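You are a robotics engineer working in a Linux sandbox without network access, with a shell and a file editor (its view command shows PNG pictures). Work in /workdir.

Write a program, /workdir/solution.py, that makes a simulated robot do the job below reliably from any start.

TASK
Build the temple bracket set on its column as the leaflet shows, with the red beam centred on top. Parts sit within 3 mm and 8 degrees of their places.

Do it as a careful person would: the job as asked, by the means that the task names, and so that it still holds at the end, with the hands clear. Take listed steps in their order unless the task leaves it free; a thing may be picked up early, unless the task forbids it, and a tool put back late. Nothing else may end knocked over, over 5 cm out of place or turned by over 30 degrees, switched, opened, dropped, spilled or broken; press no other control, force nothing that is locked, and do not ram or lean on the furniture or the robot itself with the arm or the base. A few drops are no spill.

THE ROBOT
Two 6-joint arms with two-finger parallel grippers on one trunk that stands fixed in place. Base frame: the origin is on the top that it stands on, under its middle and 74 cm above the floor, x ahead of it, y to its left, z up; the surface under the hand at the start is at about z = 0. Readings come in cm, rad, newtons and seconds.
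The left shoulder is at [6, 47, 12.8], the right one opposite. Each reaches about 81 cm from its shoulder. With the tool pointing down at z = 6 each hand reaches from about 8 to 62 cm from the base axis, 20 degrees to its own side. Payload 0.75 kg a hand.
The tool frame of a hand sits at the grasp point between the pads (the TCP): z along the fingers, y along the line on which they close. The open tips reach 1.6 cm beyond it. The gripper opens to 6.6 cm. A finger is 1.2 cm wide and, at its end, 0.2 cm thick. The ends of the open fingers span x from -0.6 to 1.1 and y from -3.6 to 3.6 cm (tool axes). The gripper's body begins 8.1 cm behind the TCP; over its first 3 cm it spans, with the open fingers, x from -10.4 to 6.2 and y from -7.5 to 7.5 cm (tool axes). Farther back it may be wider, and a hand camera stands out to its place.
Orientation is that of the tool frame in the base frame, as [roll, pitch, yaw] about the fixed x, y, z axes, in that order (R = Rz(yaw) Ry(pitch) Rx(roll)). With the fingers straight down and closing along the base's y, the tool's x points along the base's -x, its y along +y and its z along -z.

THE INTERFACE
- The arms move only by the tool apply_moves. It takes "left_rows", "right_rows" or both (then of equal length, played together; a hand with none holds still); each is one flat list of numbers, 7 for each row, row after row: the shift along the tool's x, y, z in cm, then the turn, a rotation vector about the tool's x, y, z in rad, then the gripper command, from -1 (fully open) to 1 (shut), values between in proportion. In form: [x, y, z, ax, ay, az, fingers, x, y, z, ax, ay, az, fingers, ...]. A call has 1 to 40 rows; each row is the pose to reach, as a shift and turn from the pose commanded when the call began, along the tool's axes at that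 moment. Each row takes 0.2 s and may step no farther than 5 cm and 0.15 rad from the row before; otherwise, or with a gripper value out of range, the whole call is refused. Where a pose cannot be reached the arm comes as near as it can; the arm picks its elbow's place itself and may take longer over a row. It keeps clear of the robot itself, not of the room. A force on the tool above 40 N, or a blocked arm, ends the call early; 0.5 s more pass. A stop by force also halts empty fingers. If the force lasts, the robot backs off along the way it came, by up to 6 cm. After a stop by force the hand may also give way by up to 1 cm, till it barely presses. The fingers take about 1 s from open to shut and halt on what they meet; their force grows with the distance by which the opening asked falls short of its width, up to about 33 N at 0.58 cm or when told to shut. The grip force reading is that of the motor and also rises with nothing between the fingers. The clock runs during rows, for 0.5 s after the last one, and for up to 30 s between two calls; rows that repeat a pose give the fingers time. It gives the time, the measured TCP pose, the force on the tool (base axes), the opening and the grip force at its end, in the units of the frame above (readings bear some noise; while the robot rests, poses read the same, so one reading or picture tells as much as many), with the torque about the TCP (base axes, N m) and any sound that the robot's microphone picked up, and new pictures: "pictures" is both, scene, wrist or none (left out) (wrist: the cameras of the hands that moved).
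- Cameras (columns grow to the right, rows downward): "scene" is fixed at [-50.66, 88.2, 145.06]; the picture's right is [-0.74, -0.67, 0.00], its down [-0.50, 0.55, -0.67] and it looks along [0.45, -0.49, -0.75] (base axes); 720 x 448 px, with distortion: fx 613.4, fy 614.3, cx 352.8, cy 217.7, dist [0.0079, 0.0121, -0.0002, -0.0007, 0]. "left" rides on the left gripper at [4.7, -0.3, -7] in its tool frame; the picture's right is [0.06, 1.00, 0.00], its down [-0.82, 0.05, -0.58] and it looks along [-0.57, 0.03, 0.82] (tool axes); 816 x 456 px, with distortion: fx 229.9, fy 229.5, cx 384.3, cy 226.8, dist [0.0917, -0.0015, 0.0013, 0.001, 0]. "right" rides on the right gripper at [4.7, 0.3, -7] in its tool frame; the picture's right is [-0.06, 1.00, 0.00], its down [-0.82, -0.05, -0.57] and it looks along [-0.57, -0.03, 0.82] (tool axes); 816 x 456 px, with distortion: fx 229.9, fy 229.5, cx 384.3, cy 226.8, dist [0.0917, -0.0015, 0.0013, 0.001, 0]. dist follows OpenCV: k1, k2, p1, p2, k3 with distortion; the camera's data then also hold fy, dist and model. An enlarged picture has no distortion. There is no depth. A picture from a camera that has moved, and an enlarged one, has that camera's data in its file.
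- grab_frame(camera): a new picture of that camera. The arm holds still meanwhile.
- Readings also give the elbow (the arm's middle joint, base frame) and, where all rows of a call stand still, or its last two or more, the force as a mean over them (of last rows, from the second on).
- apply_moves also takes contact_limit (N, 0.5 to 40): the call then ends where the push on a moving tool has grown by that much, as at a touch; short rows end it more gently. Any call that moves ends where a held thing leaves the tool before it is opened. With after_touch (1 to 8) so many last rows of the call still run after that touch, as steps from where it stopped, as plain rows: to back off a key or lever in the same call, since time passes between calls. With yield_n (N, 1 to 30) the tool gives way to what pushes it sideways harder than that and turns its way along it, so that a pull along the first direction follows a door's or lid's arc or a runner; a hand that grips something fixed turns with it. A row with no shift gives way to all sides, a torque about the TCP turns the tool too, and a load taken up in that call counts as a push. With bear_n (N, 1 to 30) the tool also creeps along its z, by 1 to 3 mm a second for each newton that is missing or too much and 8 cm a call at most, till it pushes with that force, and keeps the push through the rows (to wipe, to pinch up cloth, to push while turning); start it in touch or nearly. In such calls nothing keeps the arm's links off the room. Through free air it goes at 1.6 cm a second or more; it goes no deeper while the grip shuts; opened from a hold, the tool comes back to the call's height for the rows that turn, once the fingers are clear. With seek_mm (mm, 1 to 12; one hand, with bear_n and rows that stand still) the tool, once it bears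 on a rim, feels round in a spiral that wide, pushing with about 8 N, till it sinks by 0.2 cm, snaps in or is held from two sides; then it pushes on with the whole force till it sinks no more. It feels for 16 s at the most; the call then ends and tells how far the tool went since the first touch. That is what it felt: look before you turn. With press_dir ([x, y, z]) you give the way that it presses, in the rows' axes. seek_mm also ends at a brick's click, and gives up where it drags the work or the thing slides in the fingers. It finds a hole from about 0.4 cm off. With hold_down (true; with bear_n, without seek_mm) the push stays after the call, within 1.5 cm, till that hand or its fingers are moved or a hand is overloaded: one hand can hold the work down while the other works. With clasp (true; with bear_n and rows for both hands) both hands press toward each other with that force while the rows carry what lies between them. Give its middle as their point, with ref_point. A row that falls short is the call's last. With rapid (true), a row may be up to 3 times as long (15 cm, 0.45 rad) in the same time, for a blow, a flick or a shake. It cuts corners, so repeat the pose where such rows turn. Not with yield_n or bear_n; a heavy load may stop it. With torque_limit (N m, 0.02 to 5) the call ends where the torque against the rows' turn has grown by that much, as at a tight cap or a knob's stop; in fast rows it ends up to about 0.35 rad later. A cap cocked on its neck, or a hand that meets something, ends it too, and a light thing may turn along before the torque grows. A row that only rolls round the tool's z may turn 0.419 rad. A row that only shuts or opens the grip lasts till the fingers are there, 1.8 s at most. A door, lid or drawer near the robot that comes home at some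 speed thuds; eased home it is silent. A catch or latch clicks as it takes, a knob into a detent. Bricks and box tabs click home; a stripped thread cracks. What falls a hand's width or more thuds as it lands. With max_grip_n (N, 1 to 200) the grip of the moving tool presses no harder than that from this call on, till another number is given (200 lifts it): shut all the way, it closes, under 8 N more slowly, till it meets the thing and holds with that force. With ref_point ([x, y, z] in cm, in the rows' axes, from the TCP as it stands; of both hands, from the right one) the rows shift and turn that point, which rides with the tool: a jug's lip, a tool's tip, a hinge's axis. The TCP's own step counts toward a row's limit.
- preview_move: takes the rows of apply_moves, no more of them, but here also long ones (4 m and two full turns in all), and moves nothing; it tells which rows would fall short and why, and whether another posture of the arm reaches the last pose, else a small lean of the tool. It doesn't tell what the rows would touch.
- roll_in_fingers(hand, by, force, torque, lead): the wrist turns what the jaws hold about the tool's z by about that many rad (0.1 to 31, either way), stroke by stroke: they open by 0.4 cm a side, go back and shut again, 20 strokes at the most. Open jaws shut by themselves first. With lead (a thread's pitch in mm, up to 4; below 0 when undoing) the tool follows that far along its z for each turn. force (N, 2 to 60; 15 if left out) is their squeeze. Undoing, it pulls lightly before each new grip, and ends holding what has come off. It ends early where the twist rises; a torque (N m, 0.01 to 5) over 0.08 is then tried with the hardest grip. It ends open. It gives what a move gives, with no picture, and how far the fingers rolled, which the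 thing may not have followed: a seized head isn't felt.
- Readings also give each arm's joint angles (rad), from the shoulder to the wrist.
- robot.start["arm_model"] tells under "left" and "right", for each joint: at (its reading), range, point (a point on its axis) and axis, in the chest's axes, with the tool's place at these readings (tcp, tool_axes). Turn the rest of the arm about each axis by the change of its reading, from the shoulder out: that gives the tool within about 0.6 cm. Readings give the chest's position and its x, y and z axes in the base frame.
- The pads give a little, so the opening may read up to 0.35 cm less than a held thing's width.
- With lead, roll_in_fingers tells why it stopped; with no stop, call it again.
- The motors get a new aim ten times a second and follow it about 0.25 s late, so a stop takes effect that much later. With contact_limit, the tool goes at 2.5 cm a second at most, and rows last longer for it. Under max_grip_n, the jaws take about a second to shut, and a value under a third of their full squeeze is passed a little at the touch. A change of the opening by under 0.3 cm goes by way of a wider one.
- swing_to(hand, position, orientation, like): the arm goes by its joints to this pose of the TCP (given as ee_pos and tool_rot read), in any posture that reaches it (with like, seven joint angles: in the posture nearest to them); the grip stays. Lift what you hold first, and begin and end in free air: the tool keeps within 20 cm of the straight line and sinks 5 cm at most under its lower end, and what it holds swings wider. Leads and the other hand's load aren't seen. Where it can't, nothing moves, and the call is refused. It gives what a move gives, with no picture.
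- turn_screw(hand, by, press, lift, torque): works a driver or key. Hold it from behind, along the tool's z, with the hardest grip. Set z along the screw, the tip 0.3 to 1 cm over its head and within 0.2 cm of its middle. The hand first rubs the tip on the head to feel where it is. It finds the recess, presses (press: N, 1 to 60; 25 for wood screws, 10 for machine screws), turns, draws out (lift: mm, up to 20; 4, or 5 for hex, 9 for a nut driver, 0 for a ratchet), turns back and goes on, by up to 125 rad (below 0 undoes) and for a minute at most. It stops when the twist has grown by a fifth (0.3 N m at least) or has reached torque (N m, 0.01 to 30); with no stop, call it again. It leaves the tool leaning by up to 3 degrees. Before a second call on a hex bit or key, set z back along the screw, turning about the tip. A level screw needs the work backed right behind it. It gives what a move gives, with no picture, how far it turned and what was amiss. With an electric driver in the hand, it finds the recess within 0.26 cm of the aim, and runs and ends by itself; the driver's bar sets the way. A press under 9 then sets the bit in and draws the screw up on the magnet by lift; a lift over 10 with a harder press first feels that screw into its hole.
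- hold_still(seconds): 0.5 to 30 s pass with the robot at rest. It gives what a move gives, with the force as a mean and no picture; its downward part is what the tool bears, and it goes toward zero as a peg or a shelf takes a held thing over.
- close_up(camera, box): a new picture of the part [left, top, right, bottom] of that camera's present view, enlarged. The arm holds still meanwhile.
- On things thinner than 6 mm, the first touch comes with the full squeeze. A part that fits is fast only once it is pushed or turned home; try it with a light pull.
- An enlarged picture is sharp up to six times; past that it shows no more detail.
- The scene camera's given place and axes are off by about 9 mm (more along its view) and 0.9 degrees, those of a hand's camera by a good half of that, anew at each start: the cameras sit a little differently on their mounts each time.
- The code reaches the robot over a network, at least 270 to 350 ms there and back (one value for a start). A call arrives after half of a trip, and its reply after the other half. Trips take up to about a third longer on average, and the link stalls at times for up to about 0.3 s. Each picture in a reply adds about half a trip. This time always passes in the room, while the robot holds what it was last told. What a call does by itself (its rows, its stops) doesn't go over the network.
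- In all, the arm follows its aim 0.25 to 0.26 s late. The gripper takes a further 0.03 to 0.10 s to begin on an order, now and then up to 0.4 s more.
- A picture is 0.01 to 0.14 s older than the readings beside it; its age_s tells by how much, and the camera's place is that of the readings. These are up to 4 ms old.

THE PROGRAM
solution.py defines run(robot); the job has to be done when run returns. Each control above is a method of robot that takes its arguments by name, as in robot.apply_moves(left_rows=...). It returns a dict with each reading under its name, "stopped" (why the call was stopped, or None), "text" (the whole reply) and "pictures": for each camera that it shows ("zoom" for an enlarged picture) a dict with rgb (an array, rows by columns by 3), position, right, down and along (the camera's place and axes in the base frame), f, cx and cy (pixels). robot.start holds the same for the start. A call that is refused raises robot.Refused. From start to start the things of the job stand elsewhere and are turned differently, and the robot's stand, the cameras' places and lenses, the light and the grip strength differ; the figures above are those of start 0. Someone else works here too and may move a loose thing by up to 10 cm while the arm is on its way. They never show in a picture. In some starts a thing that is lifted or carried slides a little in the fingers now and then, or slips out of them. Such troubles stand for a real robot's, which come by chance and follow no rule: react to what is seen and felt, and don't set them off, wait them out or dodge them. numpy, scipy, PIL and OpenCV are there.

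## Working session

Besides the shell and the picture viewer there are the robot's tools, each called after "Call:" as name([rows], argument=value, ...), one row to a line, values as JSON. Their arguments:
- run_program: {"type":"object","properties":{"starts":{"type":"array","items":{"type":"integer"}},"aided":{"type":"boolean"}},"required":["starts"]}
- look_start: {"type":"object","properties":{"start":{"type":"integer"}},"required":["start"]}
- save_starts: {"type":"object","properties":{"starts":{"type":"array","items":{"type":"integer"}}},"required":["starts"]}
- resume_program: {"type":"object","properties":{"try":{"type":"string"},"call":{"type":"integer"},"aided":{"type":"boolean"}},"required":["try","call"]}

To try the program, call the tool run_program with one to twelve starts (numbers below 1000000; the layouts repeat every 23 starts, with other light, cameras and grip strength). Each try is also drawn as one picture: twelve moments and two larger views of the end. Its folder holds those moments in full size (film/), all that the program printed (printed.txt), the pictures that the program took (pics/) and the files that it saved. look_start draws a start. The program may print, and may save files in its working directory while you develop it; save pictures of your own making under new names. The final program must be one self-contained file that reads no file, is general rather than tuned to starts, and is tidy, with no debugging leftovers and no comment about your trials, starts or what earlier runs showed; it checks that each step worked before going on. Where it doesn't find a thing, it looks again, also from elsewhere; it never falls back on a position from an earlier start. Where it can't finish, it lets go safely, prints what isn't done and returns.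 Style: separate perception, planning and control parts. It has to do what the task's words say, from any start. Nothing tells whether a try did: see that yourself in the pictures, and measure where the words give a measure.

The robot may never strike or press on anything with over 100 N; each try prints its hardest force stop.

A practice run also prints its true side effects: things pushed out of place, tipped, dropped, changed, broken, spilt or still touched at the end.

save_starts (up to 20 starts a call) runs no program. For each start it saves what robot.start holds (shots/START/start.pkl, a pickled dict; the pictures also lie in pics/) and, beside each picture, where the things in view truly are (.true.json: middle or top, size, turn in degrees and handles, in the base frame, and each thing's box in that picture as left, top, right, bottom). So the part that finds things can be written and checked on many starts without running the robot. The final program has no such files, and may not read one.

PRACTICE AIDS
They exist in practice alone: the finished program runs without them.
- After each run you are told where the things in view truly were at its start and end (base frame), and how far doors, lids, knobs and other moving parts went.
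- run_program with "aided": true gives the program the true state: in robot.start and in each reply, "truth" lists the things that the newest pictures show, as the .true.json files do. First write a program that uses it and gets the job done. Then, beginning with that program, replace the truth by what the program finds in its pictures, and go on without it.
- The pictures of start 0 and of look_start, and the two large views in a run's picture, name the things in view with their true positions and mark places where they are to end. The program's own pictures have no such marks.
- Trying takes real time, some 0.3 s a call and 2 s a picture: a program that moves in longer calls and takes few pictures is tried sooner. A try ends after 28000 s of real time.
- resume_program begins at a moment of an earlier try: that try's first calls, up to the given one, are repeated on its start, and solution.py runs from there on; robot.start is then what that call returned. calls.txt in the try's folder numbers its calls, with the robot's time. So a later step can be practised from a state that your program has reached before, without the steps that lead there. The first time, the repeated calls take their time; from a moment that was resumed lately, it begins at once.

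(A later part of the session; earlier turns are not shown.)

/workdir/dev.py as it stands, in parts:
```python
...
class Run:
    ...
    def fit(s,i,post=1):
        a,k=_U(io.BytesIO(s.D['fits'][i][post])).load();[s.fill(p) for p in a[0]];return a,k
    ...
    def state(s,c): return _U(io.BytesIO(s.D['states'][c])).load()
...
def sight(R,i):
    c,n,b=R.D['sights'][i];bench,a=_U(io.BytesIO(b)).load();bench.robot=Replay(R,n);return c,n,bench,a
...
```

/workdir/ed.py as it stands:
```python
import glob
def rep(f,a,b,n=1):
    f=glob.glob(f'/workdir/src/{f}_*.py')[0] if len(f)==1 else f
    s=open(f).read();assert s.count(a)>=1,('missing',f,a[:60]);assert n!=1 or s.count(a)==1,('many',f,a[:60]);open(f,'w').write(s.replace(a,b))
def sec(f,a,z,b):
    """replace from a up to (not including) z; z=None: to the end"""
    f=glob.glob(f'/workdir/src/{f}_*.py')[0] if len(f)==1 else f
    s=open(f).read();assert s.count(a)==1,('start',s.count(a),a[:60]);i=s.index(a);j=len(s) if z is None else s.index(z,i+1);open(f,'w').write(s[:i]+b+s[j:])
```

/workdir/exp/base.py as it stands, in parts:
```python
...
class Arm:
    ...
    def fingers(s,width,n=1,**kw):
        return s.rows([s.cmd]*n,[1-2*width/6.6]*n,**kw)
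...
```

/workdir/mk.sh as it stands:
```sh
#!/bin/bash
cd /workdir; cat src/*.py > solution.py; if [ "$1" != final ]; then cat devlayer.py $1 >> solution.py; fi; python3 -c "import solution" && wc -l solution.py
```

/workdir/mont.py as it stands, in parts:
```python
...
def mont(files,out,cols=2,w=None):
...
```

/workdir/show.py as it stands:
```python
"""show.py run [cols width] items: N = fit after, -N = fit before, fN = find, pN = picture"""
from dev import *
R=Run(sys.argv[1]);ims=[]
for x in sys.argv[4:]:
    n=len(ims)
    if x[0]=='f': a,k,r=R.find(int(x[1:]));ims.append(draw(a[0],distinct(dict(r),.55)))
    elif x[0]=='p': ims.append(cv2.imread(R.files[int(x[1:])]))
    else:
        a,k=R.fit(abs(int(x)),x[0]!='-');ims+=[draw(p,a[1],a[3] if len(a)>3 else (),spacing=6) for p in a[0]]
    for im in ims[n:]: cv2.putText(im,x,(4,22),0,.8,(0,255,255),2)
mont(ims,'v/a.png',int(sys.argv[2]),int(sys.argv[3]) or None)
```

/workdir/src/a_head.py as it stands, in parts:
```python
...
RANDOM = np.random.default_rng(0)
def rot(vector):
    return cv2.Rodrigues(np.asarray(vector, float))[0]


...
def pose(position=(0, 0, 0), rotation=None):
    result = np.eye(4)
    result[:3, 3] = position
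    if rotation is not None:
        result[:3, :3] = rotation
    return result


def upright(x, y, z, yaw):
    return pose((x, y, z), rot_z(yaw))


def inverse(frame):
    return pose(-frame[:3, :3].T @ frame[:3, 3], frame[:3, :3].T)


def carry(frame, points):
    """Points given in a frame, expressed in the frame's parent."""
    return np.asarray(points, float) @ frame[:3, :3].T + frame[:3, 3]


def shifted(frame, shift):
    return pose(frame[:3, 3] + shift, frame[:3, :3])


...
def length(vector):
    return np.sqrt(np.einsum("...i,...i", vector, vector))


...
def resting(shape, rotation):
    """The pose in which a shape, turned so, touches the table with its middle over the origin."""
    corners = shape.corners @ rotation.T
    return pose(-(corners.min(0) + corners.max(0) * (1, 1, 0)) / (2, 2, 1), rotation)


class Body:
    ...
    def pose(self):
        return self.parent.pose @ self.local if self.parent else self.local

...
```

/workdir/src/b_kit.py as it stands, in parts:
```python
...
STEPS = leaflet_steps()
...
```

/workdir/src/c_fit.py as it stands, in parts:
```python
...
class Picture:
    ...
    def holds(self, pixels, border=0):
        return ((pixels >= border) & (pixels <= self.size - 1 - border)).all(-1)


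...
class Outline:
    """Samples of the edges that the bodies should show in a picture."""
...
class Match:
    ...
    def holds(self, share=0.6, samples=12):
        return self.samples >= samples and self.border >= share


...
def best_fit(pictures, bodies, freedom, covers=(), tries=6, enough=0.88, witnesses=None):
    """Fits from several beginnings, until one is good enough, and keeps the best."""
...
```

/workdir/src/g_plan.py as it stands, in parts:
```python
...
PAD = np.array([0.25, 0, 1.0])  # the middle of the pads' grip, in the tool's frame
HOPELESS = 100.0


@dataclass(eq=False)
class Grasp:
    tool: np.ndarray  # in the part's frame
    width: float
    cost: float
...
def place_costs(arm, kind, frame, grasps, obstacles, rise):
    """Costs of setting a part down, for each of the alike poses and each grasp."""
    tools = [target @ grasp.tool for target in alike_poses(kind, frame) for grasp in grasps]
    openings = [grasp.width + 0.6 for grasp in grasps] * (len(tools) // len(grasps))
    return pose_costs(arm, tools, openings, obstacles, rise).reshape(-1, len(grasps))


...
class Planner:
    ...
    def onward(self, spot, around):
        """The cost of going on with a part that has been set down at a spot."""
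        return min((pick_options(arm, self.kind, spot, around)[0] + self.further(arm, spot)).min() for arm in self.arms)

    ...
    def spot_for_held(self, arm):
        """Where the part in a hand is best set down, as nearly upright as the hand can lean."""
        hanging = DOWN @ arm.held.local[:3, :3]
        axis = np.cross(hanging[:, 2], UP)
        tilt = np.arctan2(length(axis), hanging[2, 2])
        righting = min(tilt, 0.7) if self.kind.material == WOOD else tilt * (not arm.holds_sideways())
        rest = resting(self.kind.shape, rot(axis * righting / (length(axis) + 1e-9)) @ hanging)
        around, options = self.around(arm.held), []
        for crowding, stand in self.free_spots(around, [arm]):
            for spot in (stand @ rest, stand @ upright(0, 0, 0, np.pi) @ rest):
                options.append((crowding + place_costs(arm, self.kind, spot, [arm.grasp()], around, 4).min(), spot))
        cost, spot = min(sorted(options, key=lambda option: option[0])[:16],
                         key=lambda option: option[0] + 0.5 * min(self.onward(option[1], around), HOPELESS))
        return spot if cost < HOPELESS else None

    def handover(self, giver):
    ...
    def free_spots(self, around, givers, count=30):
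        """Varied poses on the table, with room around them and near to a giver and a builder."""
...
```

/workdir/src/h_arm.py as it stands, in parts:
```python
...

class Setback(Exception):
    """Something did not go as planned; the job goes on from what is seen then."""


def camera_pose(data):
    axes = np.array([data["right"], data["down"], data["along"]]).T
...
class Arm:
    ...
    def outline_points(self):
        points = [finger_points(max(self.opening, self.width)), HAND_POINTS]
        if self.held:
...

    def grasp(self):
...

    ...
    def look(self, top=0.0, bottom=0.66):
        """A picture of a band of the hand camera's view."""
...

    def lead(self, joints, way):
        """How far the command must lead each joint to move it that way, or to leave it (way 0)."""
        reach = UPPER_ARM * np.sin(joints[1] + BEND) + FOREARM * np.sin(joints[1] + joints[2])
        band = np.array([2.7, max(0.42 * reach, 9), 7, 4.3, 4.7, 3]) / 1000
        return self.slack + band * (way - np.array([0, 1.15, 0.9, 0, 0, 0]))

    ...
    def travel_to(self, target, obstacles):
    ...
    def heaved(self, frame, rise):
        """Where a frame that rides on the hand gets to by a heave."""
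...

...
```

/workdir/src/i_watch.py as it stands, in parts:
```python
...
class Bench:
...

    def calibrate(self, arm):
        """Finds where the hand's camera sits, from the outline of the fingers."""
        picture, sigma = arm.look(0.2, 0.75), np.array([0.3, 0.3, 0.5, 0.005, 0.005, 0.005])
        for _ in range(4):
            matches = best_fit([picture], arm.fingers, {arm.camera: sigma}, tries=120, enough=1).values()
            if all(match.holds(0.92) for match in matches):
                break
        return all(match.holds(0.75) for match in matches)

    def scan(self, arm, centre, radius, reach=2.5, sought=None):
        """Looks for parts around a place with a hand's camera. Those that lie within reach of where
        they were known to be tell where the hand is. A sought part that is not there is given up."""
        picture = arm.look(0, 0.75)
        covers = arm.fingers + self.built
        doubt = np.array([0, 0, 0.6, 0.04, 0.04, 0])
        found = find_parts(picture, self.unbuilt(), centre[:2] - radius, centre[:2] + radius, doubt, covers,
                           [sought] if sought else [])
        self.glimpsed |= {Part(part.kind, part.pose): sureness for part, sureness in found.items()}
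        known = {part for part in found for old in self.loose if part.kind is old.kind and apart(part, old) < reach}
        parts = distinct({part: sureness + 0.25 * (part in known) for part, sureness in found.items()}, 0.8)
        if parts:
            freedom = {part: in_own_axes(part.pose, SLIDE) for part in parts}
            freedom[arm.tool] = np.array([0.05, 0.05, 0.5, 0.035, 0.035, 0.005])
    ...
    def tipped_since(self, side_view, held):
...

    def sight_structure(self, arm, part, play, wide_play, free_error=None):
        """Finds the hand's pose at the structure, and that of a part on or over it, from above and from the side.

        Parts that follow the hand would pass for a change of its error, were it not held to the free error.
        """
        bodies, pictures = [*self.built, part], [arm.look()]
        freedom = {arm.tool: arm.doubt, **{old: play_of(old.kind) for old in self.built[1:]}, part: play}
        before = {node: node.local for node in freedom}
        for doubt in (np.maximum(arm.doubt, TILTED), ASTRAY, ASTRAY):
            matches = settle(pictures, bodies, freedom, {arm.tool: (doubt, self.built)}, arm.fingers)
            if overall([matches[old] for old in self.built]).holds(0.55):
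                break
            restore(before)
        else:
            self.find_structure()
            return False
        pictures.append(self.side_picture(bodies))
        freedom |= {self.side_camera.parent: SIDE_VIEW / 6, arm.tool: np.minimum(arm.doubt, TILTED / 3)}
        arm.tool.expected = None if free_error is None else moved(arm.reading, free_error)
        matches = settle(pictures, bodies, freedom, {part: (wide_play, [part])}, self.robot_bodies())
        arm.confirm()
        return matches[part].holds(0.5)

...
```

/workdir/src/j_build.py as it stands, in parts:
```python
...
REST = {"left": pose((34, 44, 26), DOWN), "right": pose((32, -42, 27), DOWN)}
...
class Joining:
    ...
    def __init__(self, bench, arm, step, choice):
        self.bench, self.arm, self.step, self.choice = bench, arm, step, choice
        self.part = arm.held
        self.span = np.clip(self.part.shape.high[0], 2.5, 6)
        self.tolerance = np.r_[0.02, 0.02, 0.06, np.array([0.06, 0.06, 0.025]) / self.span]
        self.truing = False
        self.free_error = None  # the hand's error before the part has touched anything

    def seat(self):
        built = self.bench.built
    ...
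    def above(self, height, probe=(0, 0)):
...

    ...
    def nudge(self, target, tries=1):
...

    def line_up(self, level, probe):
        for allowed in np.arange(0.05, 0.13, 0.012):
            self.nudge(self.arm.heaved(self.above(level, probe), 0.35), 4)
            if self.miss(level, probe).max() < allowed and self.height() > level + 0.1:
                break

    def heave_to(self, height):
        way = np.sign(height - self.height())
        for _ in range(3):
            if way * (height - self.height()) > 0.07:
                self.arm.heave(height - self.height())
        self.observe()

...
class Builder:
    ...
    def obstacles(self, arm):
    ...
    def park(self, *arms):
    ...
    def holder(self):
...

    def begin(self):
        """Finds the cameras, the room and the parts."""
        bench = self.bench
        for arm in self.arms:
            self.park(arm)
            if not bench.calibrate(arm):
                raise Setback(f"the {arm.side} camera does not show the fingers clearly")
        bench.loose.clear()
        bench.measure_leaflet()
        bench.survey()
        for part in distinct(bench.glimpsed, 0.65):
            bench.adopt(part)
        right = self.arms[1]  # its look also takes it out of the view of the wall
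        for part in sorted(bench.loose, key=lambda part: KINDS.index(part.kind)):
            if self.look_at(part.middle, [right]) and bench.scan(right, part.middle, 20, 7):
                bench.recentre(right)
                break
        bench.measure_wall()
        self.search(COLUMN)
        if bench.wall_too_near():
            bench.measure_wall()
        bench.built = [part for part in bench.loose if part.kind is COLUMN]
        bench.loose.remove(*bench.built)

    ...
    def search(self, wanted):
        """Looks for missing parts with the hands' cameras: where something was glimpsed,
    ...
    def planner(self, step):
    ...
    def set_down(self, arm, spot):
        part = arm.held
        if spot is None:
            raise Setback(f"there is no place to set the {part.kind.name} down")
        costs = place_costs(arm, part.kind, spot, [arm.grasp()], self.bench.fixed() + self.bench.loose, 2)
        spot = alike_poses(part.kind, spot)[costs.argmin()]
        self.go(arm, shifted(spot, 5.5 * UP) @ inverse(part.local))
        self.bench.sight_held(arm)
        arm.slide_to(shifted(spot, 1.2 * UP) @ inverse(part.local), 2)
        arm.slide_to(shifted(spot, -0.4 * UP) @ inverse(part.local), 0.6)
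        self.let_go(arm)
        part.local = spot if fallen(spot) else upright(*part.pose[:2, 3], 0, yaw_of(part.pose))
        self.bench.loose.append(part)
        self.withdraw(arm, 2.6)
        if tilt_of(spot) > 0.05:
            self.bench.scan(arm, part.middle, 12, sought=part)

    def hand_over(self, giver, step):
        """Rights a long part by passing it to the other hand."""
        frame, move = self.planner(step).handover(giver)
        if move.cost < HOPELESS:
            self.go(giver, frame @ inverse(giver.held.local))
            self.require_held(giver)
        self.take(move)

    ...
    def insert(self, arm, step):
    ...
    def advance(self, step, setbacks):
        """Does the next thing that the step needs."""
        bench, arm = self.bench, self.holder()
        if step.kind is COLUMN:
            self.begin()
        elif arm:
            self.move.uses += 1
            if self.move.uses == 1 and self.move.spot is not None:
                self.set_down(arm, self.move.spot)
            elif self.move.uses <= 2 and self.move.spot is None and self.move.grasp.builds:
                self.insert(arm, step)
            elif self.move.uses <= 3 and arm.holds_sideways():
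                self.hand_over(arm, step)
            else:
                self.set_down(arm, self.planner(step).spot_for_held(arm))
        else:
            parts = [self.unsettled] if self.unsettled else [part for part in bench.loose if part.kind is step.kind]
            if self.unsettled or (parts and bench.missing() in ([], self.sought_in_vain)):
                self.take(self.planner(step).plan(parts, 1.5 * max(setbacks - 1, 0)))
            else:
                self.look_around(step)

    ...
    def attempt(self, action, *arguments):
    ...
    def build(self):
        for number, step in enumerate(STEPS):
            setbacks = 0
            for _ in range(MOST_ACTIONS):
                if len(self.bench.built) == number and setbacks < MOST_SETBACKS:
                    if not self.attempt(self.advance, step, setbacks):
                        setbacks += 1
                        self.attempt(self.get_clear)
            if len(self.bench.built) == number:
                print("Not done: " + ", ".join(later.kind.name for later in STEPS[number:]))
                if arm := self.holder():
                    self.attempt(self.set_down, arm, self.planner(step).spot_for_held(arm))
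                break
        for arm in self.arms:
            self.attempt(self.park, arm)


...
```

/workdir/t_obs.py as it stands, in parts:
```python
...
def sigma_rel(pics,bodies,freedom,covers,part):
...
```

View /workdir/v/a.png

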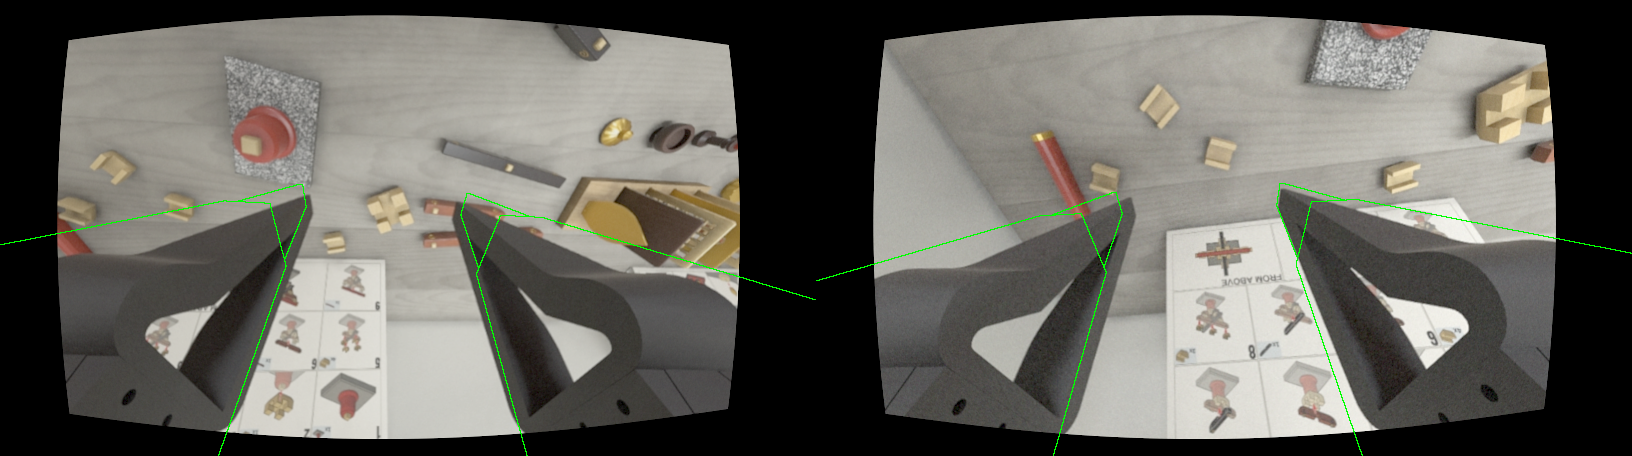

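```bash
cd /workdir && export OMP_NUM_THREADS=1 OPENBLAS_NUM_THREADS=1; cp -r src bak/13; cat > /tmp/e.py <<'E'
import sys;sys.path.insert(0,'/workdir')
from ed import *
rep('h','''    def lead(self, joints, way):''','''    def look_for(self, bodies):
        """A picture of the band that should show the most of the bodies' edges."""
        outline = Outline(self.full_view, bodies, 4, self.fingers)
        rows = outline.pixels[outline.contrast, 1] / self.full_view.size[1]
        top = max((0, 0.1, 0.2, 0.28), key=lambda top: np.sum(np.abs(rows - top - 0.33) < 0.3) * (1 - 0.5 * top))
        return self.look(top, top + 0.66)

    def lead(self, joints, way):''')
rep('i','''        bodies, pictures = [*self.built, part], [arm.look()]
''','''        bodies = [*self.built, part]
        pictures = [arm.look_for(bodies)]
''')
rep('j','''        self.free_error = None  # the hand's error before the part has touched anything
''','''        self.free_error = None  # the hand's error before the part has touched anything
        self.brushes = 0  # how often the structure has moved while the part should have hung free
''')
rep('j','''            self.nudge(self.arm.heaved(self.above(level, probe), 0.35), 4)
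''','''            before = self.bench.side_view
            self.nudge(self.arm.heaved(self.above(level, probe), 0.35), 4)
            self.brushes += self.bench.tipped_since(before, self.part)
            if self.brushes > 2:
                raise Setback(f"the {self.part.kind.name} keeps brushing the structure")
''')
rep('g','''        rest = resting(self.kind.shape, rot(axis * righting / (length(axis) + 1e-9)) @ hanging)
        around, options = self.around(arm.held), []
        for crowding, stand in self.free_spots(around, [arm]):
            for spot in (stand @ rest, stand @ upright(0, 0, 0, np.pi) @ rest):
                options.append((crowding + place_costs(arm, self.kind, spot, [arm.grasp()], around, 4).min(), spot))
        cost, spot = min(sorted(options, key=lambda option: option[0])[:16],
                         key=lambda option: option[0] + 0.5 * min(self.onward(option[1], around), HOPELESS))
        return spot if cost < HOPELESS else None
''','''        righted = resting(self.kind.shape, rot(axis * righting / (length(axis) + 1e-9)) @ hanging)
        as_held = pose(rotation=hanging)
        as_held[2, 3] = 0.5 - carry(as_held @ inverse(arm.held.local), arm.outline_points())[:, 2].min()
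        around = self.around(arm.held)
        for rest in (righted, as_held):
            options = [(crowding + place_costs(arm, self.kind, spot, [arm.grasp()], around, 4).min(), spot)
                       for crowding, stand in self.free_spots(around, [arm])
                       for spot in (stand @ rest, stand @ upright(0, 0, 0, np.pi) @ rest)]
            options = sorted((option for option in options if option[0] < HOPELESS), key=lambda option: option[0])
            if options:
                return min(options[:16],
                           key=lambda option: option[0] + 0.5 * min(self.onward(option[1], around), HOPELESS))[1]
        raise Setback(f"there is no place to set the {self.kind.name} down")
''')
rep('j','''        if spot is None:
            raise Setback(f"there is no place to set the {part.kind.name} down")
''','')
rep('j','''                self.set_down(arm, self.planner(step).spot_for_held(arm))
        else:''','''                self.put_aside(arm, step)
        else:''')
rep('j','''    def hand_over(self, giver, step):''','''    def put_aside(self, arm, step):
        self.set_down(arm, self.planner(step).spot_for_held(arm))

    def hand_over(self, giver, step):''')
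rep('j','''                if arm := self.holder():
                    self.attempt(self.set_down, arm, self.planner(step).spot_for_held(arm))
''','''                for _ in range(3):
                    if (arm := self.holder()) and not self.attempt(self.put_aside, arm, step):
                        self.attempt(self.get_clear)
''')
rep('h','''class Setback(Exception):
    """Something did not go as planned; the job goes on from what is seen then."""


''','')
E
python3 /tmp/e.py; cat src/a_head.py | head -75
```

```text
"""Builds the temple bracket set on its column.

Lengths are in cm, angles in rad, poses are 4 x 4 matrices in the base frame.
The file has four parts: geometry, perception, planning and control.
"""
import itertools
from dataclasses import dataclass, replace

import cv2
import numpy as np
from scipy.linalg import block_diag
from scipy.ndimage import gaussian_filter1d, maximum_filter1d, median_filter, uniform_filter1d
from scipy.spatial import ConvexHull
from scipy.spatial.transform import Rotation

# ======================================================================
# Geometry
# ======================================================================

UP = np.array([0.0, 0.0, 1.0])
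RANDOM = np.random.default_rng(0)


def rot(vector):
    return cv2.Rodrigues(np.asarray(vector, float))[0]


def rotvec(matrix):
    return Rotation.from_matrix(matrix).as_rotvec()


def rot_x(angle):
    return rot([angle, 0, 0])


def rot_y(angle):
    return rot([0, angle, 0])


def rot_z(angle):
    return rot([0, 0, angle])


def pose(position=(0, 0, 0), rotation=None):
    result = np.eye(4)
    result[:3, 3] = position
    if rotation is not None:
        result[:3, :3] = rotation
    return result


def upright(x, y, z, yaw):
    return pose((x, y, z), rot_z(yaw))


def inverse(frame):
    return pose(-frame[:3, :3].T @ frame[:3, 3], frame[:3, :3].T)


def carry(frame, points):
    """Points given in a frame, expressed in the frame's parent."""
    return np.asarray(points, float) @ frame[:3, :3].T + frame[:3, 3]


def shifted(frame, shift):
    return pose(frame[:3, 3] + shift, frame[:3, :3])


def moved(frame, step):
    """The frame after a shift and a turn about its origin, both in base axes."""
    return pose(frame[:3, 3] + step[:3], rot(step[3:]) @ frame[:3, :3])


def difference(frame, origin):
    """The step for which moved(origin, step) is the frame."""
```

```bash
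cd /workdir && export OMP_NUM_THREADS=1 OPENBLAS_NUM_THREADS=1; cat > /tmp/e.py <<'E'
import sys;sys.path.insert(0,'/workdir')
from ed import *
rep('g','''HOPELESS = 100.0

''','''HOPELESS = 100.0


class Setback(Exception):
    """Something did not go as planned; the job goes on from what is seen then."""

''')
E
python3 /tmp/e.py; head -8 src/h_arm.py; cat > t_band2.py <<'E'
from t_obs import *
import copy
for d in sorted(sum((glob.glob(f'runs/{p}*') for p in sys.argv[1:]),[])):
    R=Run(os.path.basename(d));L=open(d+'/log.txt').read().split('\n');step=None;k=-1
    for i,l in enumerate(L):
        if 'TAKE' in l: lean=re.search(r'lean (\S+)',l)[1]
        if 'INSERT' in l: step=l.split()[3];done=False
        if '   off [' in l: k+=1
        m=re.search(r' fit(\d+) p \d+ \d+ ',l)
        if m: last=int(m[1])
        if 'LINEUP' in l and not done:
            done=True
            a,_=R.fit(last)
            while len(a[2])<3: last-=1;a,_=R.fit(last)
            c,n,bench,args=sight(R,k);arm=args[0];arm.look=lambda top,bottom:top
            top=arm.look_for([*bench.built,args[1]])
            p=a[0][0];q=copy.copy(p);q.centre=p.centre-(0,top/0.66*p.size[1])
            s,own,rest=sigma_rel(a[0],a[1],a[2],a[3],a[1][-1]);s2,own2,rest2=sigma_rel([q,a[0][1]],a[1],a[2],a[3],a[1][-1])
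            print(os.path.basename(d),step,'lean',lean,'top',top,'ratio %.2f %.2f'%((s2/s).max(),(s2/s).min()),'sig %.3f %.3f %.3f'%tuple(s),'-> %.3f %.3f %.3f'%tuple(s2),'own',own[0],own2[0],'rest',rest[0],rest2[0])
E
(python3 t_band2.py 039 > o1.txt &  python3 t_band2.py 040 > o2.txt; wait); cat o1.txt o2.txt | awk '{print $2,$6}' | sort -n | uniq -c | awk '{printf "%s:%s=%s  ",$2,$3,$1}'; echo; cat o1.txt o2.txt | sort -k8 -g -r | head -12; cat o1.txt o2.txt | sort -k9 -g | head -8
cat > /tmp/t.py <<'E'
import sys;sys.path.insert(0,'/workdir')
from dev import *
R=Run('040_start212')
B=R.state(388);arm=B.holder();P=B.planner(STEPS[5]);print(P.spot_for_held(arm))
E
python3 /tmp/t.py
```

```text
# ======================================================================
# Control: one arm
# ======================================================================


def camera_pose(data):
    axes = np.array([data["right"], data["down"], data["along"]]).T
    return pose(data["position"], Rotation.from_matrix(axes).as_matrix())
1:0=24  2:0=24  3:0=24  4:0=21  4:0.1=3  5:0=18  5:0.1=4  5:0.2=1  5:0.28=1  6:0=21  6:0.1=1  6:0.2=1  7:0=9  7:0.1=14  8:0=23  9:0=23  10:0=22  10:0.1=1  11:0=16  11:0.1=1  11:0.2=2  11:0.28=4  12:0=10  12:0.1=6  12:0.2=4  12:0.28=3  13:0=22  13:0.1=2  
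040_start218 7 lean -10 top 0.1 ratio 1.05 0.99 sig 0.043 0.042 0.037 -> 0.043 0.044 0.039 own 104 104 rest 257 263
039_start208 7 lean -10 top 0.1 ratio 1.03 0.96 sig 0.039 0.038 0.031 -> 0.038 0.039 0.031 own 120 120 rest 230 244
040_start221 7 lean -10 top 0.1 ratio 1.02 0.99 sig 0.033 0.042 0.032 -> 0.033 0.043 0.033 own 120 120 rest 230 245
040_start217 7 lean -10 top 0.1 ratio 1.01 0.97 sig 0.041 0.032 0.031 -> 0.040 0.032 0.031 own 115 115 rest 239 256
040_start213 7 lean -10 top 0.1 ratio 1.01 0.99 sig 0.039 0.041 0.039 -> 0.039 0.041 0.039 own 102 102 rest 231 250
039_start209 7 lean -10 top 0.1 ratio 1.01 0.99 sig 0.040 0.036 0.032 -> 0.040 0.036 0.032 own 102 102 rest 258 261
040_start222 9 lean 10 top 0 ratio 1.00 1.00 sig 0.034 0.041 0.031 -> 0.034 0.041 0.031 own 144 144 rest 458 458
040_start222 8 lean 10 top 0 ratio 1.00 1.00 sig 0.043 0.031 0.043 -> 0.043 0.031 0.043 own 137 137 rest 386 386
040_start222 7 lean -10 top 0.1 ratio 1.00 0.99 sig 0.039 0.033 0.034 -> 0.039 0.033 0.033 own 99 99 rest 248 270
040_start222 6 lean -20 top 0 ratio 1.00 1.00 sig 0.033 0.037 0.027 -> 0.033 0.037 0.027 own 97 97 rest 288 288
040_start222 5 lean -20 top 0 ratio 1.00 1.00 sig 0.036 0.036 0.032 -> 0.036 0.036 0.032 own 99 99 rest 237 237
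040_start222 4 lean -10 top 0 ratio 1.00 1.00 sig 0.038 0.041 0.038 -> 0.038 0.041 0.038 own 93 93 rest 270 270
040_start212 5 lean 30 top 0.28 ratio 0.81 0.52 sig 0.099 0.074 0.156 -> 0.051 0.057 0.127 own 87 87 rest 81 215
039_start204 12 lean 30 top 0.28 ratio 0.93 0.63 sig 0.086 0.055 0.080 -> 0.054 0.051 0.056 own 117 117 rest 106 263
039_start206 11 lean 40 top 0.28 ratio 0.90 0.63 sig 0.057 0.054 0.061 -> 0.044 0.048 0.038 own 155 155 rest 122 288
039_start201 11 lean 30 top 0.28 ratio 0.98 0.67 sig 0.073 0.049 0.056 -> 0.049 0.048 0.038 own 102 102 rest 135 276
039_start209 11 lean 20 top 0.28 ratio 0.95 0.75 sig 0.066 0.058 0.059 -> 0.050 0.055 0.045 own 97 97 rest 123 252
040_start220 11 lean 0 top 0.2 ratio 0.96 0.76 sig 0.061 0.052 0.073 -> 0.051 0.050 0.055 own 55 55 rest 154 211
039_start200 11 lean 30 top 0.28 ratio 0.91 0.77 sig 0.057 0.064 0.055 -> 0.046 0.058 0.042 own 103 103 rest 98 239
039_start207 12 lean 10 top 0.2 ratio 0.93 0.85 sig 0.048 0.064 0.090 -> 0.045 0.057 0.077 own 136 136 rest 163 237
[[-0.68  0.62  0.38 13.  ]
 [-0.64 -0.76  0.1   0.  ]
 [ 0.35 -0.17  0.92  1.31]
 [ 0.    0.    0.    1.  ]]
```

```bash
cd /workdir && export OMP_NUM_THREADS=1 OPENBLAS_NUM_THREADS=1; grep -B16 -A12 -m1 'SETBACK' runs/040_start213/log.txt | cut -c8-150; echo; grep -B14 -A10 -m1 'SETBACK' runs/040_start218/log.txt | cut -c8- | sed 's/ c [0-9].* \(sb [0-9:.]* [0-9.]*s\)$/ .. \1/' | cut -c1-150; echo; head -12 runs/040_start214/log.txt | cut -c8-150
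```

```text
c53    off [-0.05 0.06 0.03|-0.3 -0.4 0.2] err [-0.02 -0.10 -0.25|0.3 1.1 -1.7]
c53 INSPECT 1 True [-0.05 0.06 0.00|-0.0 -0.0 0.2]
c53 TAKE right sra [17.8 18.   0. ] tilt 0 cost 4.6 lean -40 roll 0 at [4.  0.  1.7] spot None
c55  find6 p 26 sra 0.76 (17.5 17.7 87 t0)
c55  fit27 p 26 sra 77:0.94 0.0s
c58  fit28 p 27 sra 118:0.97 0.0s
c58    sight True tool [-1.51 -0.01 -1.88|0.1 0.5 -0.1] err [0.72 0.14 -0.55|-1.1 1.9 -1.1]
c63  fit29 p 28 sra 173:0.98 0.0s
c63    sight True tool [0.02 -0.18 -0.03|0.8 0.1 -0.1] err [0.82 0.13 -0.60|-1.0 1.8 -1.2]
c68   opening 1.73
c68 INSERT 2 right
c70  fit30 p 29 lb 9:1.00 sra 182:0.73 0.1s
c70  fit31 p 29 lb 10:1.00 sra 183:0.73 0.1s
c70  fit32 p 29 lb 10:1.00 sra 181:0.72 0.1s
c71  fit33 p 30 c 118:0.88 lb 54:0.89 0.0s
c71    off [-0.21 0.05 4.89|0.2 0.5 -0.2] err [0.11 -0.20 -0.36|0.3 1.3 -1.7] slip [0.00 0.00 0.00|0.0 0.0 0.0]
c71 SETBACK the short reddish arm and its seat do not show clearly
c72 INSERT 2 right
c74  fit34 p 31 lb 10:1.00 sra 181:0.72 0.1s
c74  fit35 p 31 lb 10:1.00 sra 182:0.72 0.1s
c74  fit36 p 31 lb 10:1.00 sra 181:0.72 0.1s
c75  fit37 p 32 c 118:0.87 lb 54:0.89 0.0s
c75    off [-0.09 -0.02 4.87|0.2 -0.0 -0.1] err [0.11 -0.20 -0.36|0.3 1.3 -1.7] slip [0.00 0.00 0.00|0.0 0.0 0.0]
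c75 SETBACK the short reddish arm and its seat do not show clearly
c76 SETDOWN right
c78  fit38 p 33 sra 183:0.85 0.0s
c83 TAKE right sra [13.3 -7.4  0. ] tilt 0 cost 0.2 lean 0 roll 0 at [-4.   0.   1.7] spot None
c85  find7 p 34 sb 1.00 (22.1 -10.0 82 t0); sb 0.95 (29.7 -7.2 38 t0); sra 0.86 (13.2 -7.0 105 t0)
c85  fit39 p 34 sb 63:1.00 sb 36:1.00 sra 93:0.95 0.0s

c479    off [0.02 0.03 0.02|-0.3 -0.4 0.3] err [-1.27 -0.70 0.41|-2.3 -1.0 0.5] slip [-0.01 0.00 0.02|0.0 -0.1 -0.0]
c483  fit283 p 182 sra 2:1.00 sba 6:0.83 sb 37:0.84 sb 22:0.89 sb 20:0.86 lra 174:0.94 lba 125:0.94 0.1s
c484  fit284 p 183 c 108:0.90 lb 27:0.85 sra 23:0.86 sba 18:0.82 sb 16:0.69 sb 7:1.00 sb 34:0.97 lra 82:0.77 lba 59:0.36 0.2s
c484  fit285 p 182 183 c 109:0.93 lb 27:0.81 sra 25:0.84 sba 21:0.94 sb 17:0.68 sb 55:0.86 sb 22:0.89 sb 54:0.94 lra 263:0.87 lba 183:0.65 0.1s
c484  fit286 p 182 183 c 109:0.94 lb 27:0.81 sra 25:0.90 sba 22:0.84 sb 15:0.75 sb 51:0.85 sb 22:0.89 sb 54:0.90 lra 263:0.87 lba 192:0.67 1.3s
c484  fit287 p 182 183 c 109:0.93 lb 27:0.81 sra 25:0.94 sba 22:0.90 sb 12:0.83 sb 52:0.79 sb 22:0.89 sb 54:0.97 lra 262:0.87 lba 186:0.66 0.1s
c484    off [0.02 0.01 0.04|1.1 -0.3 0.4] err [-1.21 -0.59 0.38|-1.9 -1.4 0.6]
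c484 INSPECT 9 True [0.01 0.01 0.00|-0.0 -0.0 -0.2]
c484 TAKE right sb [ 48.8 -48.3   0. ] tilt 0 cost 10.0 lean -10 roll 0 at [0.  0.  1.6] spot None
c487  find14 p 184 sb 0.99 (48.6 -47.9 90 t0); rb 0.91 (52.5 -35.7 171 t0)
c487  fit288 p 184 sb 59:1.00 rb 113:0.97 0.0s
c490  fit289 p 185 sb 95:0.00 0.1s
c490  fit290 p 185 sb 97:0.00 0.6s
c490    sight False tool [-0.46 -0.05 -3.09|0.4 0.2 -0.2] err [0.10 -0.96 -0.22|-2.1 0.7 6.3]
c490 SETBACK the small block does not show under the hand
c490 TAKE right sb [ 48.7 -48.3   0. ] tilt 0 cost 10.0 lean -10 roll 0 at [0.  0.  1.6] spot None
c492  find15 p 186 sb 0.95 (53.4 -46.1 96 t0); rb 0.92 (52.7 -36.2 171 t0)
c492  fit291 p 186 rb 110:0.98 sb 52:0.93 0.0s
c492 SETBACK the small block is not where it was
c492 TAKE right sb [ 53.4 -46.1  -0. ] tilt 0 cost 10.3 lean -10 roll 0 at [0.  0.  1.6] spot None
c494  find16 p 187 sb 0.99 (53.1 -46.2 96 t0); rb 0.64 (52.9 -36.3 172 t0)
c494  fit292 p 187 sb 58:1.00 rb 96:0.99 0.0s
c497  fit293 p 188 sb 92:0.99 0.0s
c497    sight True tool [-0.26 0.26 -2.70|0.4 0.2 -0.4] err [-0.03 -0.68 -0.33|-2.3 0.3 6.4]
c502  fit294 p 189 sb 124:0.96 0.0s

c2  fit0 p 0 x 48:0.73 x 49:0.98 1.4s
c2  fit1 p 0 x 47:0.73 x 50:0.98 1.5s
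c2  fit2 p 0 x 47:0.73 x 50:0.98 1.2s
c2  fit3 p 0 x 47:0.73 x 50:0.98 1.3s
c2 SETBACK the left camera does not show the fingers clearly
c3  fit4 p 1 x 47:0.73 x 50:1.00 1.6s
c3  fit5 p 1 x 48:0.75 x 49:1.00 1.4s
c3  fit6 p 1 x 48:0.75 x 49:1.00 1.5s
c3  fit7 p 1 x 48:0.75 x 49:1.00 1.6s
c5  fit8 p 2 x 45:1.00 x 44:0.98 1.6s
c7  find0 p 4 sb 0.96 (20.1 -38.3 168 t0); sb 0.94 (29.1 -47.4 -5 t0); sb 0.93 (35.8 -45.8 132 t0); rb 0.77 (46.3 -44.4 93 t0); lba 0.61 (4.3 -
c8  find1 p 5 sb 0.98 (35.8 -45.8 132 t0); sb 0.95 (20.1 -38.3 168 t0); c 0.92 (40.7 -18.6 3 t0); sb 0.92 (18.5 -27.5 169 t0); sb 0.91 (19.9 -2
```

```bash
cd /workdir && export OMP_NUM_THREADS=1 OPENBLAS_NUM_THREADS=1; grep -B8 -A16 'c582 SETBACK' runs/040_start218/log.txt | cut -c8-170; grep -B4 -A3 'not where' runs/040_start221/log.txt | cut -c8-150;  python3 show.py 040_start214 1 800 3; cp v/a.png v/a1.png;  python3 show.py 040_start213 1 800 30; cp v/a.png v/a2.png
```

```text
c579   opening 3.02
c579 INSERT 12 right
c581  fit331 p 216 sb 23:1.00 lra 91:0.80 sb 126:0.24 0.1s
c582  fit332 p 217 c 143:0.93 lb 45:0.76 sra 37:0.97 sba 15:0.91 sb 41:0.57 sb 29:0.96 sb 32:0.78 lra 67:0.88 lba 44:1.00 sb 23:1.00 sb 45:0.91 sb 41:0.72 0.1s
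c582  fit333 p 216 217 c 143:0.94 lb 43:0.74 sra 38:0.98 sba 15:0.91 sb 30:0.68 sb 29:0.96 sb 52:0.98 lra 144:0.84 lba 46:0.92 sb 23:0.92 sb 45:0.91 sb 145:0.46 0.
c582  fit334 p 216 217 c 143:0.93 lb 35:0.87 sra 37:0.98 sba 15:0.91 sb 31:0.64 sb 29:0.96 sb 50:0.98 lra 141:0.85 lba 46:0.88 sb 23:0.88 sb 46:0.91 sb 147:0.49 1.
c582  fit335 p 216 217 c 143:0.93 lb 35:0.87 sra 37:0.98 sba 15:0.91 sb 30:0.68 sb 29:0.96 sb 49:0.98 lra 142:0.85 lba 46:0.88 sb 25:0.89 sb 45:0.91 sb 147:0.46 0.
c582    off [0.30 -0.11 2.76|1.7 0.8 0.7] err [-0.01 0.03 -0.62|-0.3 -1.5 6.2] slip [-0.09 0.07 -0.07|-0.3 0.5 -0.3]
c582 SETBACK the small block and its seat do not show clearly
c583 INSERT 12 right
c585  fit336 p 218 sb 18:0.93 lra 97:0.87 sb 125:0.31 0.1s
c586  fit337 p 219 c 143:0.94 lb 34:0.86 sra 36:0.86 sba 15:1.00 sb 27:0.64 sb 30:0.96 sb 29:0.83 lra 82:0.86 lba 44:0.92 sb 25:1.00 sb 45:0.94 sb 44:0.61 0.1s
c586  fit338 p 218 219 c 143:0.93 lb 37:0.83 sra 38:0.95 sba 15:0.91 sb 30:0.71 sb 29:0.91 sb 51:0.92 lra 159:0.87 lba 46:0.86 sb 25:0.92 sb 45:0.93 sb 154:0.47 0.
c586  fit339 p 218 219 c 143:0.94 lb 35:0.87 sra 37:0.98 sba 15:0.91 sb 30:0.66 sb 29:0.96 sb 48:0.97 lra 160:0.87 lba 46:0.84 sb 26:0.89 sb 45:0.93 sb 140:0.50 1.
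c586  fit340 p 218 219 c 143:0.94 lb 35:0.87 sra 37:0.98 sba 15:0.91 sb 34:0.65 sb 29:0.91 sb 49:0.92 lra 165:0.86 lba 47:0.84 sb 25:0.89 sb 45:0.93 sb 156:0.49 0.
c586    off [0.04 -0.14 3.14|0.1 1.4 -0.3] err [0.04 0.13 -0.39|-1.0 -1.9 5.7] slip [-0.12 0.08 -0.04|-0.4 -0.1 -0.1]
c586 SETBACK the small block and its seat do not show clearly
c587 SETDOWN right
c589  fit341 p 220 sb 125:0.95 0.0s
c594 TAKE right sb [ 48.2 -22.5   0. ] tilt 0 cost 0.4 lean 0 roll 0 at [0.  0.  1.6] spot None
c596  find19 p 221 sb 1.00 (47.8 -21.7 -133 t0)
c596  fit342 p 221 sb 66:0.99 0.0s
c599  fit343 p 222 sb 97:1.00 0.0s
c599    sight True tool [0.36 0.21 -2.42|-0.3 -1.5 -0.5] err [0.51 -1.03 -0.23|-2.5 -1.2 4.1]
c604  fit344 p 223 sb 124:1.00 0.0s
c12 room [[57.2, -16.2], [76.7, -1.7], [45.0, -60.8]] 3
c12 TAKE left lb [55.3 18.8  0. ] tilt 0 cost 4.6 lean -50 roll 0 at [0.  0.  1.6] spot None
c15  find5 p 9 lb 0.95 (53.3 22.0 6 t0)
c15  fit3 p 9 lb 120:0.95 0.0s
c15 SETBACK the large block is not where it was
c15 TAKE left lb [53.2 21.9  0. ] tilt 0 cost 3.5 lean -20 roll 0 at [0.  0.  1.6] spot [23.   2.5]
c17  find6 p 10 lb 0.99 (53.0 22.0 6 t0)
c17  fit4 p 10 lb 100:1.00 0.0s

c80 INSPECT 1 True [-0.05 0.04 0.00|0.0 0.0 -0.0]
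c80 TAKE left sra [ 9.5 17.4  0. ] tilt 0 cost 3.0 lean 0 roll 0 at [4.  0.  1.7] spot [18.  0.]
c83  find8 p 31 sra 0.83 (6.7 19.9 136 t0)
c83  fit34 p 31 sra 126:0.87 0.1s
c83 SETBACK the short reddish arm is not where it was
c83 TAKE left sra [ 6.7 20.   0. ] tilt 0 cost 3.0 lean 0 roll 0 at [4.  0.  1.7] spot [23.  -2.5]
c85  find9 p 32 sra 0.79 (6.8 19.9 136 t0)
c85  fit35 p 32 sra 99:0.84 0.1s

c163 INSPECT 2 True [-0.07 0.04 -0.00|-0.0 0.0 0.1]
c163 TAKE left sba [31.5 20.5  0. ] tilt 0 cost 3.3 lean 0 roll 0 at [-2.1  0.   2.2] spot [25.5 -2.5]
c166  find11 p 61 lba 0.83 (40.8 2.3 168 t0); sba 0.81 (29.1 23.3 131 t0); lra 0.78 (46.4 20.8 95 t0)
c166  fit83 p 61 lba 61:1.00 sba 87:0.92 0.0s
c166 SETBACK the short black arm is not where it was
c166 TAKE left sba [29.1 23.3 -0. ] tilt 0 cost 3.4 lean 0 roll 0 at [-2.1  0.   2.2] spot [25.5  0. ]
c168  find12 p 62 sba 0.90 (29.2 23.2 131 t0); lra 0.77 (46.3 20.8 94 t0)
c168  fit84 p 62 sba 106:0.92 0.0s

c415 INSPECT 7 True [-0.10 0.16 0.00|-0.0 -0.0 0.2]
c415 TAKE left lra [48.3 17.7  0. ] tilt 0 cost 3.4 lean 10 roll 0 at [-2.3  0.   1.6] spot [ 15.5 -12.5]
c418  find18 p 151 lra 0.83 (46.0 20.5 95 t0)
c418  fit234 p 151 lra 124:0.96 0.0s
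c418 SETBACK the long reddish arm is not where it was
c418 TAKE left lra [46.1 20.6  0. ] tilt 0 cost 3.0 lean 0 roll 0 at [-2.3  0.   1.6] spot [18.   2.5]
c420  find19 p 152 lra 0.84 (46.1 20.4 95 t0)
c420  fit235 p 152 lra 122:0.90 0.0s
```

```bash
cd /workdir && export OMP_NUM_THREADS=1 OPENBLAS_NUM_THREADS=1; python3 show.py 040_start218 1 800 331;  cp v/a.png v/a3.png; python3 show.py 040_start218 1 800 341; python3 -c "
import cv2;from mont import mont
mont([cv2.imread(f'v/a{k}.png') for k in ('1','2','3','')],'v/b.png',2,800)"
```

```text
(no output)
```

View /workdir/v/b.png

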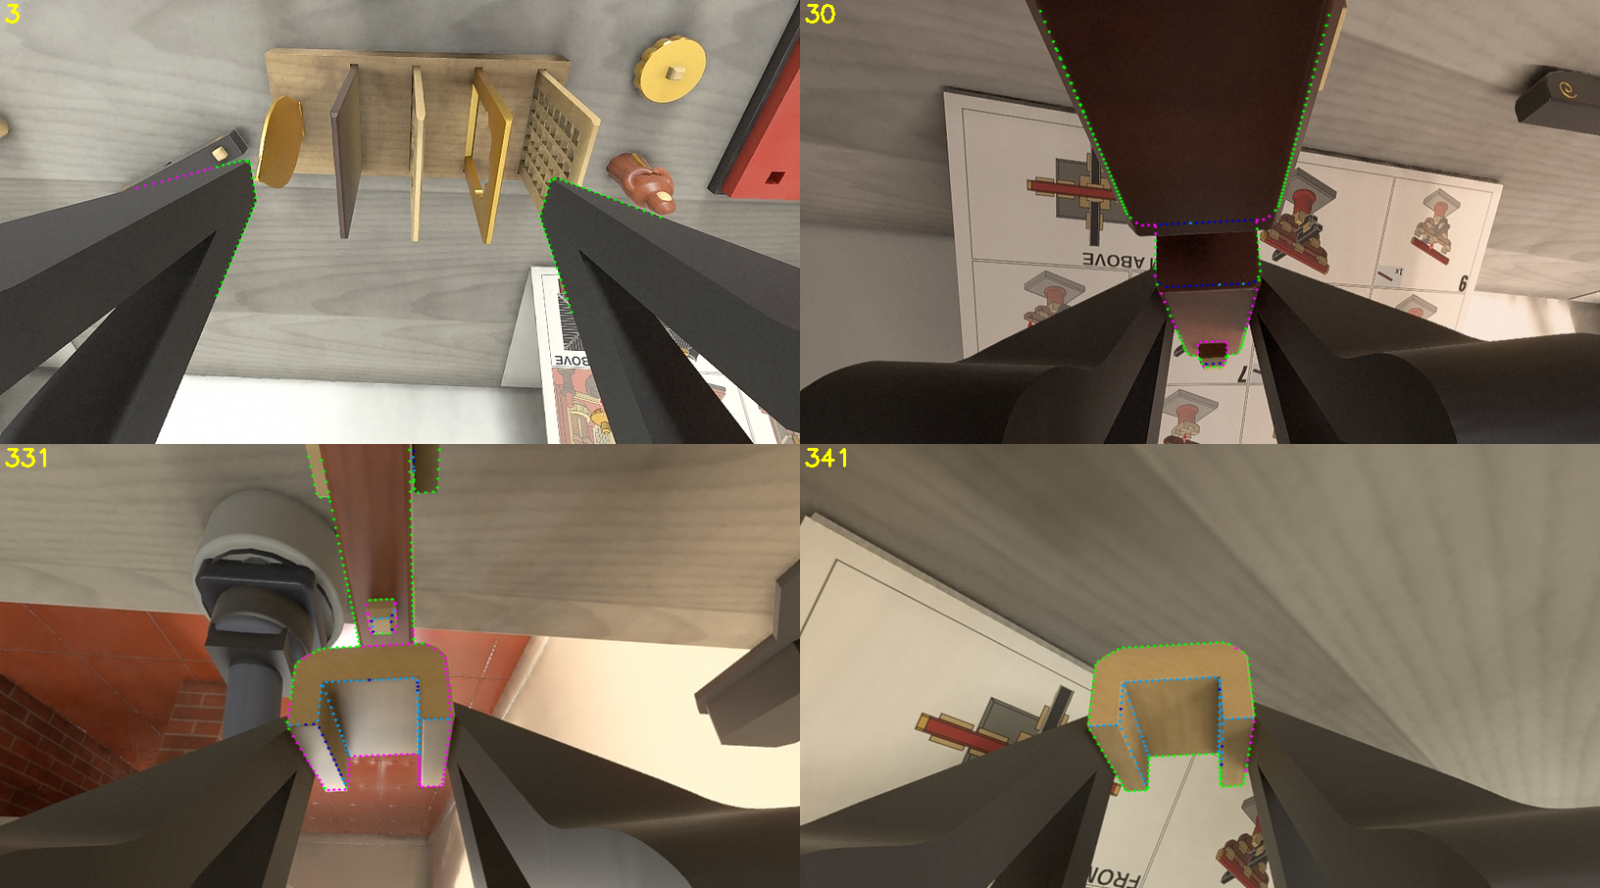

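```bash
cd /workdir && export OMP_NUM_THREADS=1 OPENBLAS_NUM_THREADS=1; cat runs/03[6-9]*/log.txt runs/040*/log.txt | grep -E 'fit[0-9]+ p [0-9]+ x ' | awk '{split($7,a,":");split($9,b,":");m=a[2]<b[2]?a[2]:b[2];print m}' | sort | uniq -c | awk '{printf "%s×%s ",$2,$1}'; cat > /tmp/e.py <<'E'
import sys;sys.path.insert(0,'/workdir')
from ed import *
sec('i','    def calibrate(self, arm):','    def scan(','''    def calibrate(self, arm, share):
        """Finds where the hand's camera sits, from the outline of the fingers."""
        sigma = np.array([0.3, 0.3, 0.5, 0.005, 0.005, 0.005])
        matches = best_fit([arm.look(0.2, 0.75)], arm.fingers, {arm.camera: sigma}, tries=120, enough=1)
        return all(match.holds(share) for match in matches.values())

''')
rep('i','''    def scan(self, arm, centre, radius, reach=2.5, sought=None):''','''    def scan(self, arm, centre, radius, sought=None):''')
rep('i','''        picture = arm.look(0, 0.75)
        covers = arm.fingers + self.built
''','''        picture, covers = arm.look(0, 0.75), arm.fingers + self.built
        reach = 2.5 if arm.errors_seen else 6
''')
rep('j','bench.scan(right, part.middle, 20, 7)','bench.scan(right, part.middle, 20)')
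rep('j','''            self.park(arm)
            if not bench.calibrate(arm):
                raise Setback(f"the {arm.side} camera does not show the fingers clearly")
''','''            self.calibrate(arm)
''')
rep('j','''    def begin(self):''','''    def calibrate(self, arm):
        """Dark things behind the fingers hide their outline, so the hand moves about until it shows."""
        self.park(arm)
        for share in np.linspace(0.92, 0.7, 8):
            if self.bench.calibrate(arm, share):
                return self.park(arm)
            arm.travel_to(shifted(REST[arm.side], RANDOM.uniform((-5, -5, -2), (5, 5, 2))), self.obstacles(arm))
        raise Setback(f"the {arm.side} camera does not show the fingers clearly")

    def begin(self):''')
E
python3 /tmp/e.py; grep -n -A7 'def calibrate' src/i_watch.py; grep -n 'calibrate\|scan\|look' t_mock.py | cut -c1-200
```

```text
0.40×1 0.52×1 0.62×1 0.71×1 0.72×1 0.73×5 0.75×3 0.81×3 0.83×2 0.88×4 0.91×1 0.93×1 0.95×2 0.96×3 0.97×2 0.98×38 1.00×45 115:    def calibrate(self, arm, share):
116-        """Finds where the hand's camera sits, from the outline of the fingers."""
117-        sigma = np.array([0.3, 0.3, 0.5, 0.005, 0.005, 0.005])
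118-        matches = best_fit([arm.look(0.2, 0.75)], arm.fingers, {arm.camera: sigma}, tries=120, enough=1)
119-        return all(match.holds(share) for match in matches.values())
120-
121-    def scan(self, arm, centre, radius, sought=None):
122-        """Looks for parts around a place with a hand's camera. Those that lie within reach of where
32:    for f in 'measure_leaflet measure_wall wall_too_near calibrate scan sight sight_held sight_structure find_structure'.split(): setattr(b,f,lambda *a,**k:True)
```

```bash
cd /workdir && export OMP_NUM_THREADS=1 OPENBLAS_NUM_THREADS=1; ./mk.sh; python3 t_mock.py 0 15 2>&1 | tail -5; python3 unused.py
```

```text
2581 solution.py
0 built 14 calls 323 9s
15 built 14 calls 348 11s
unused: ['_']
[]
blank runs [] few blanks [13]
```

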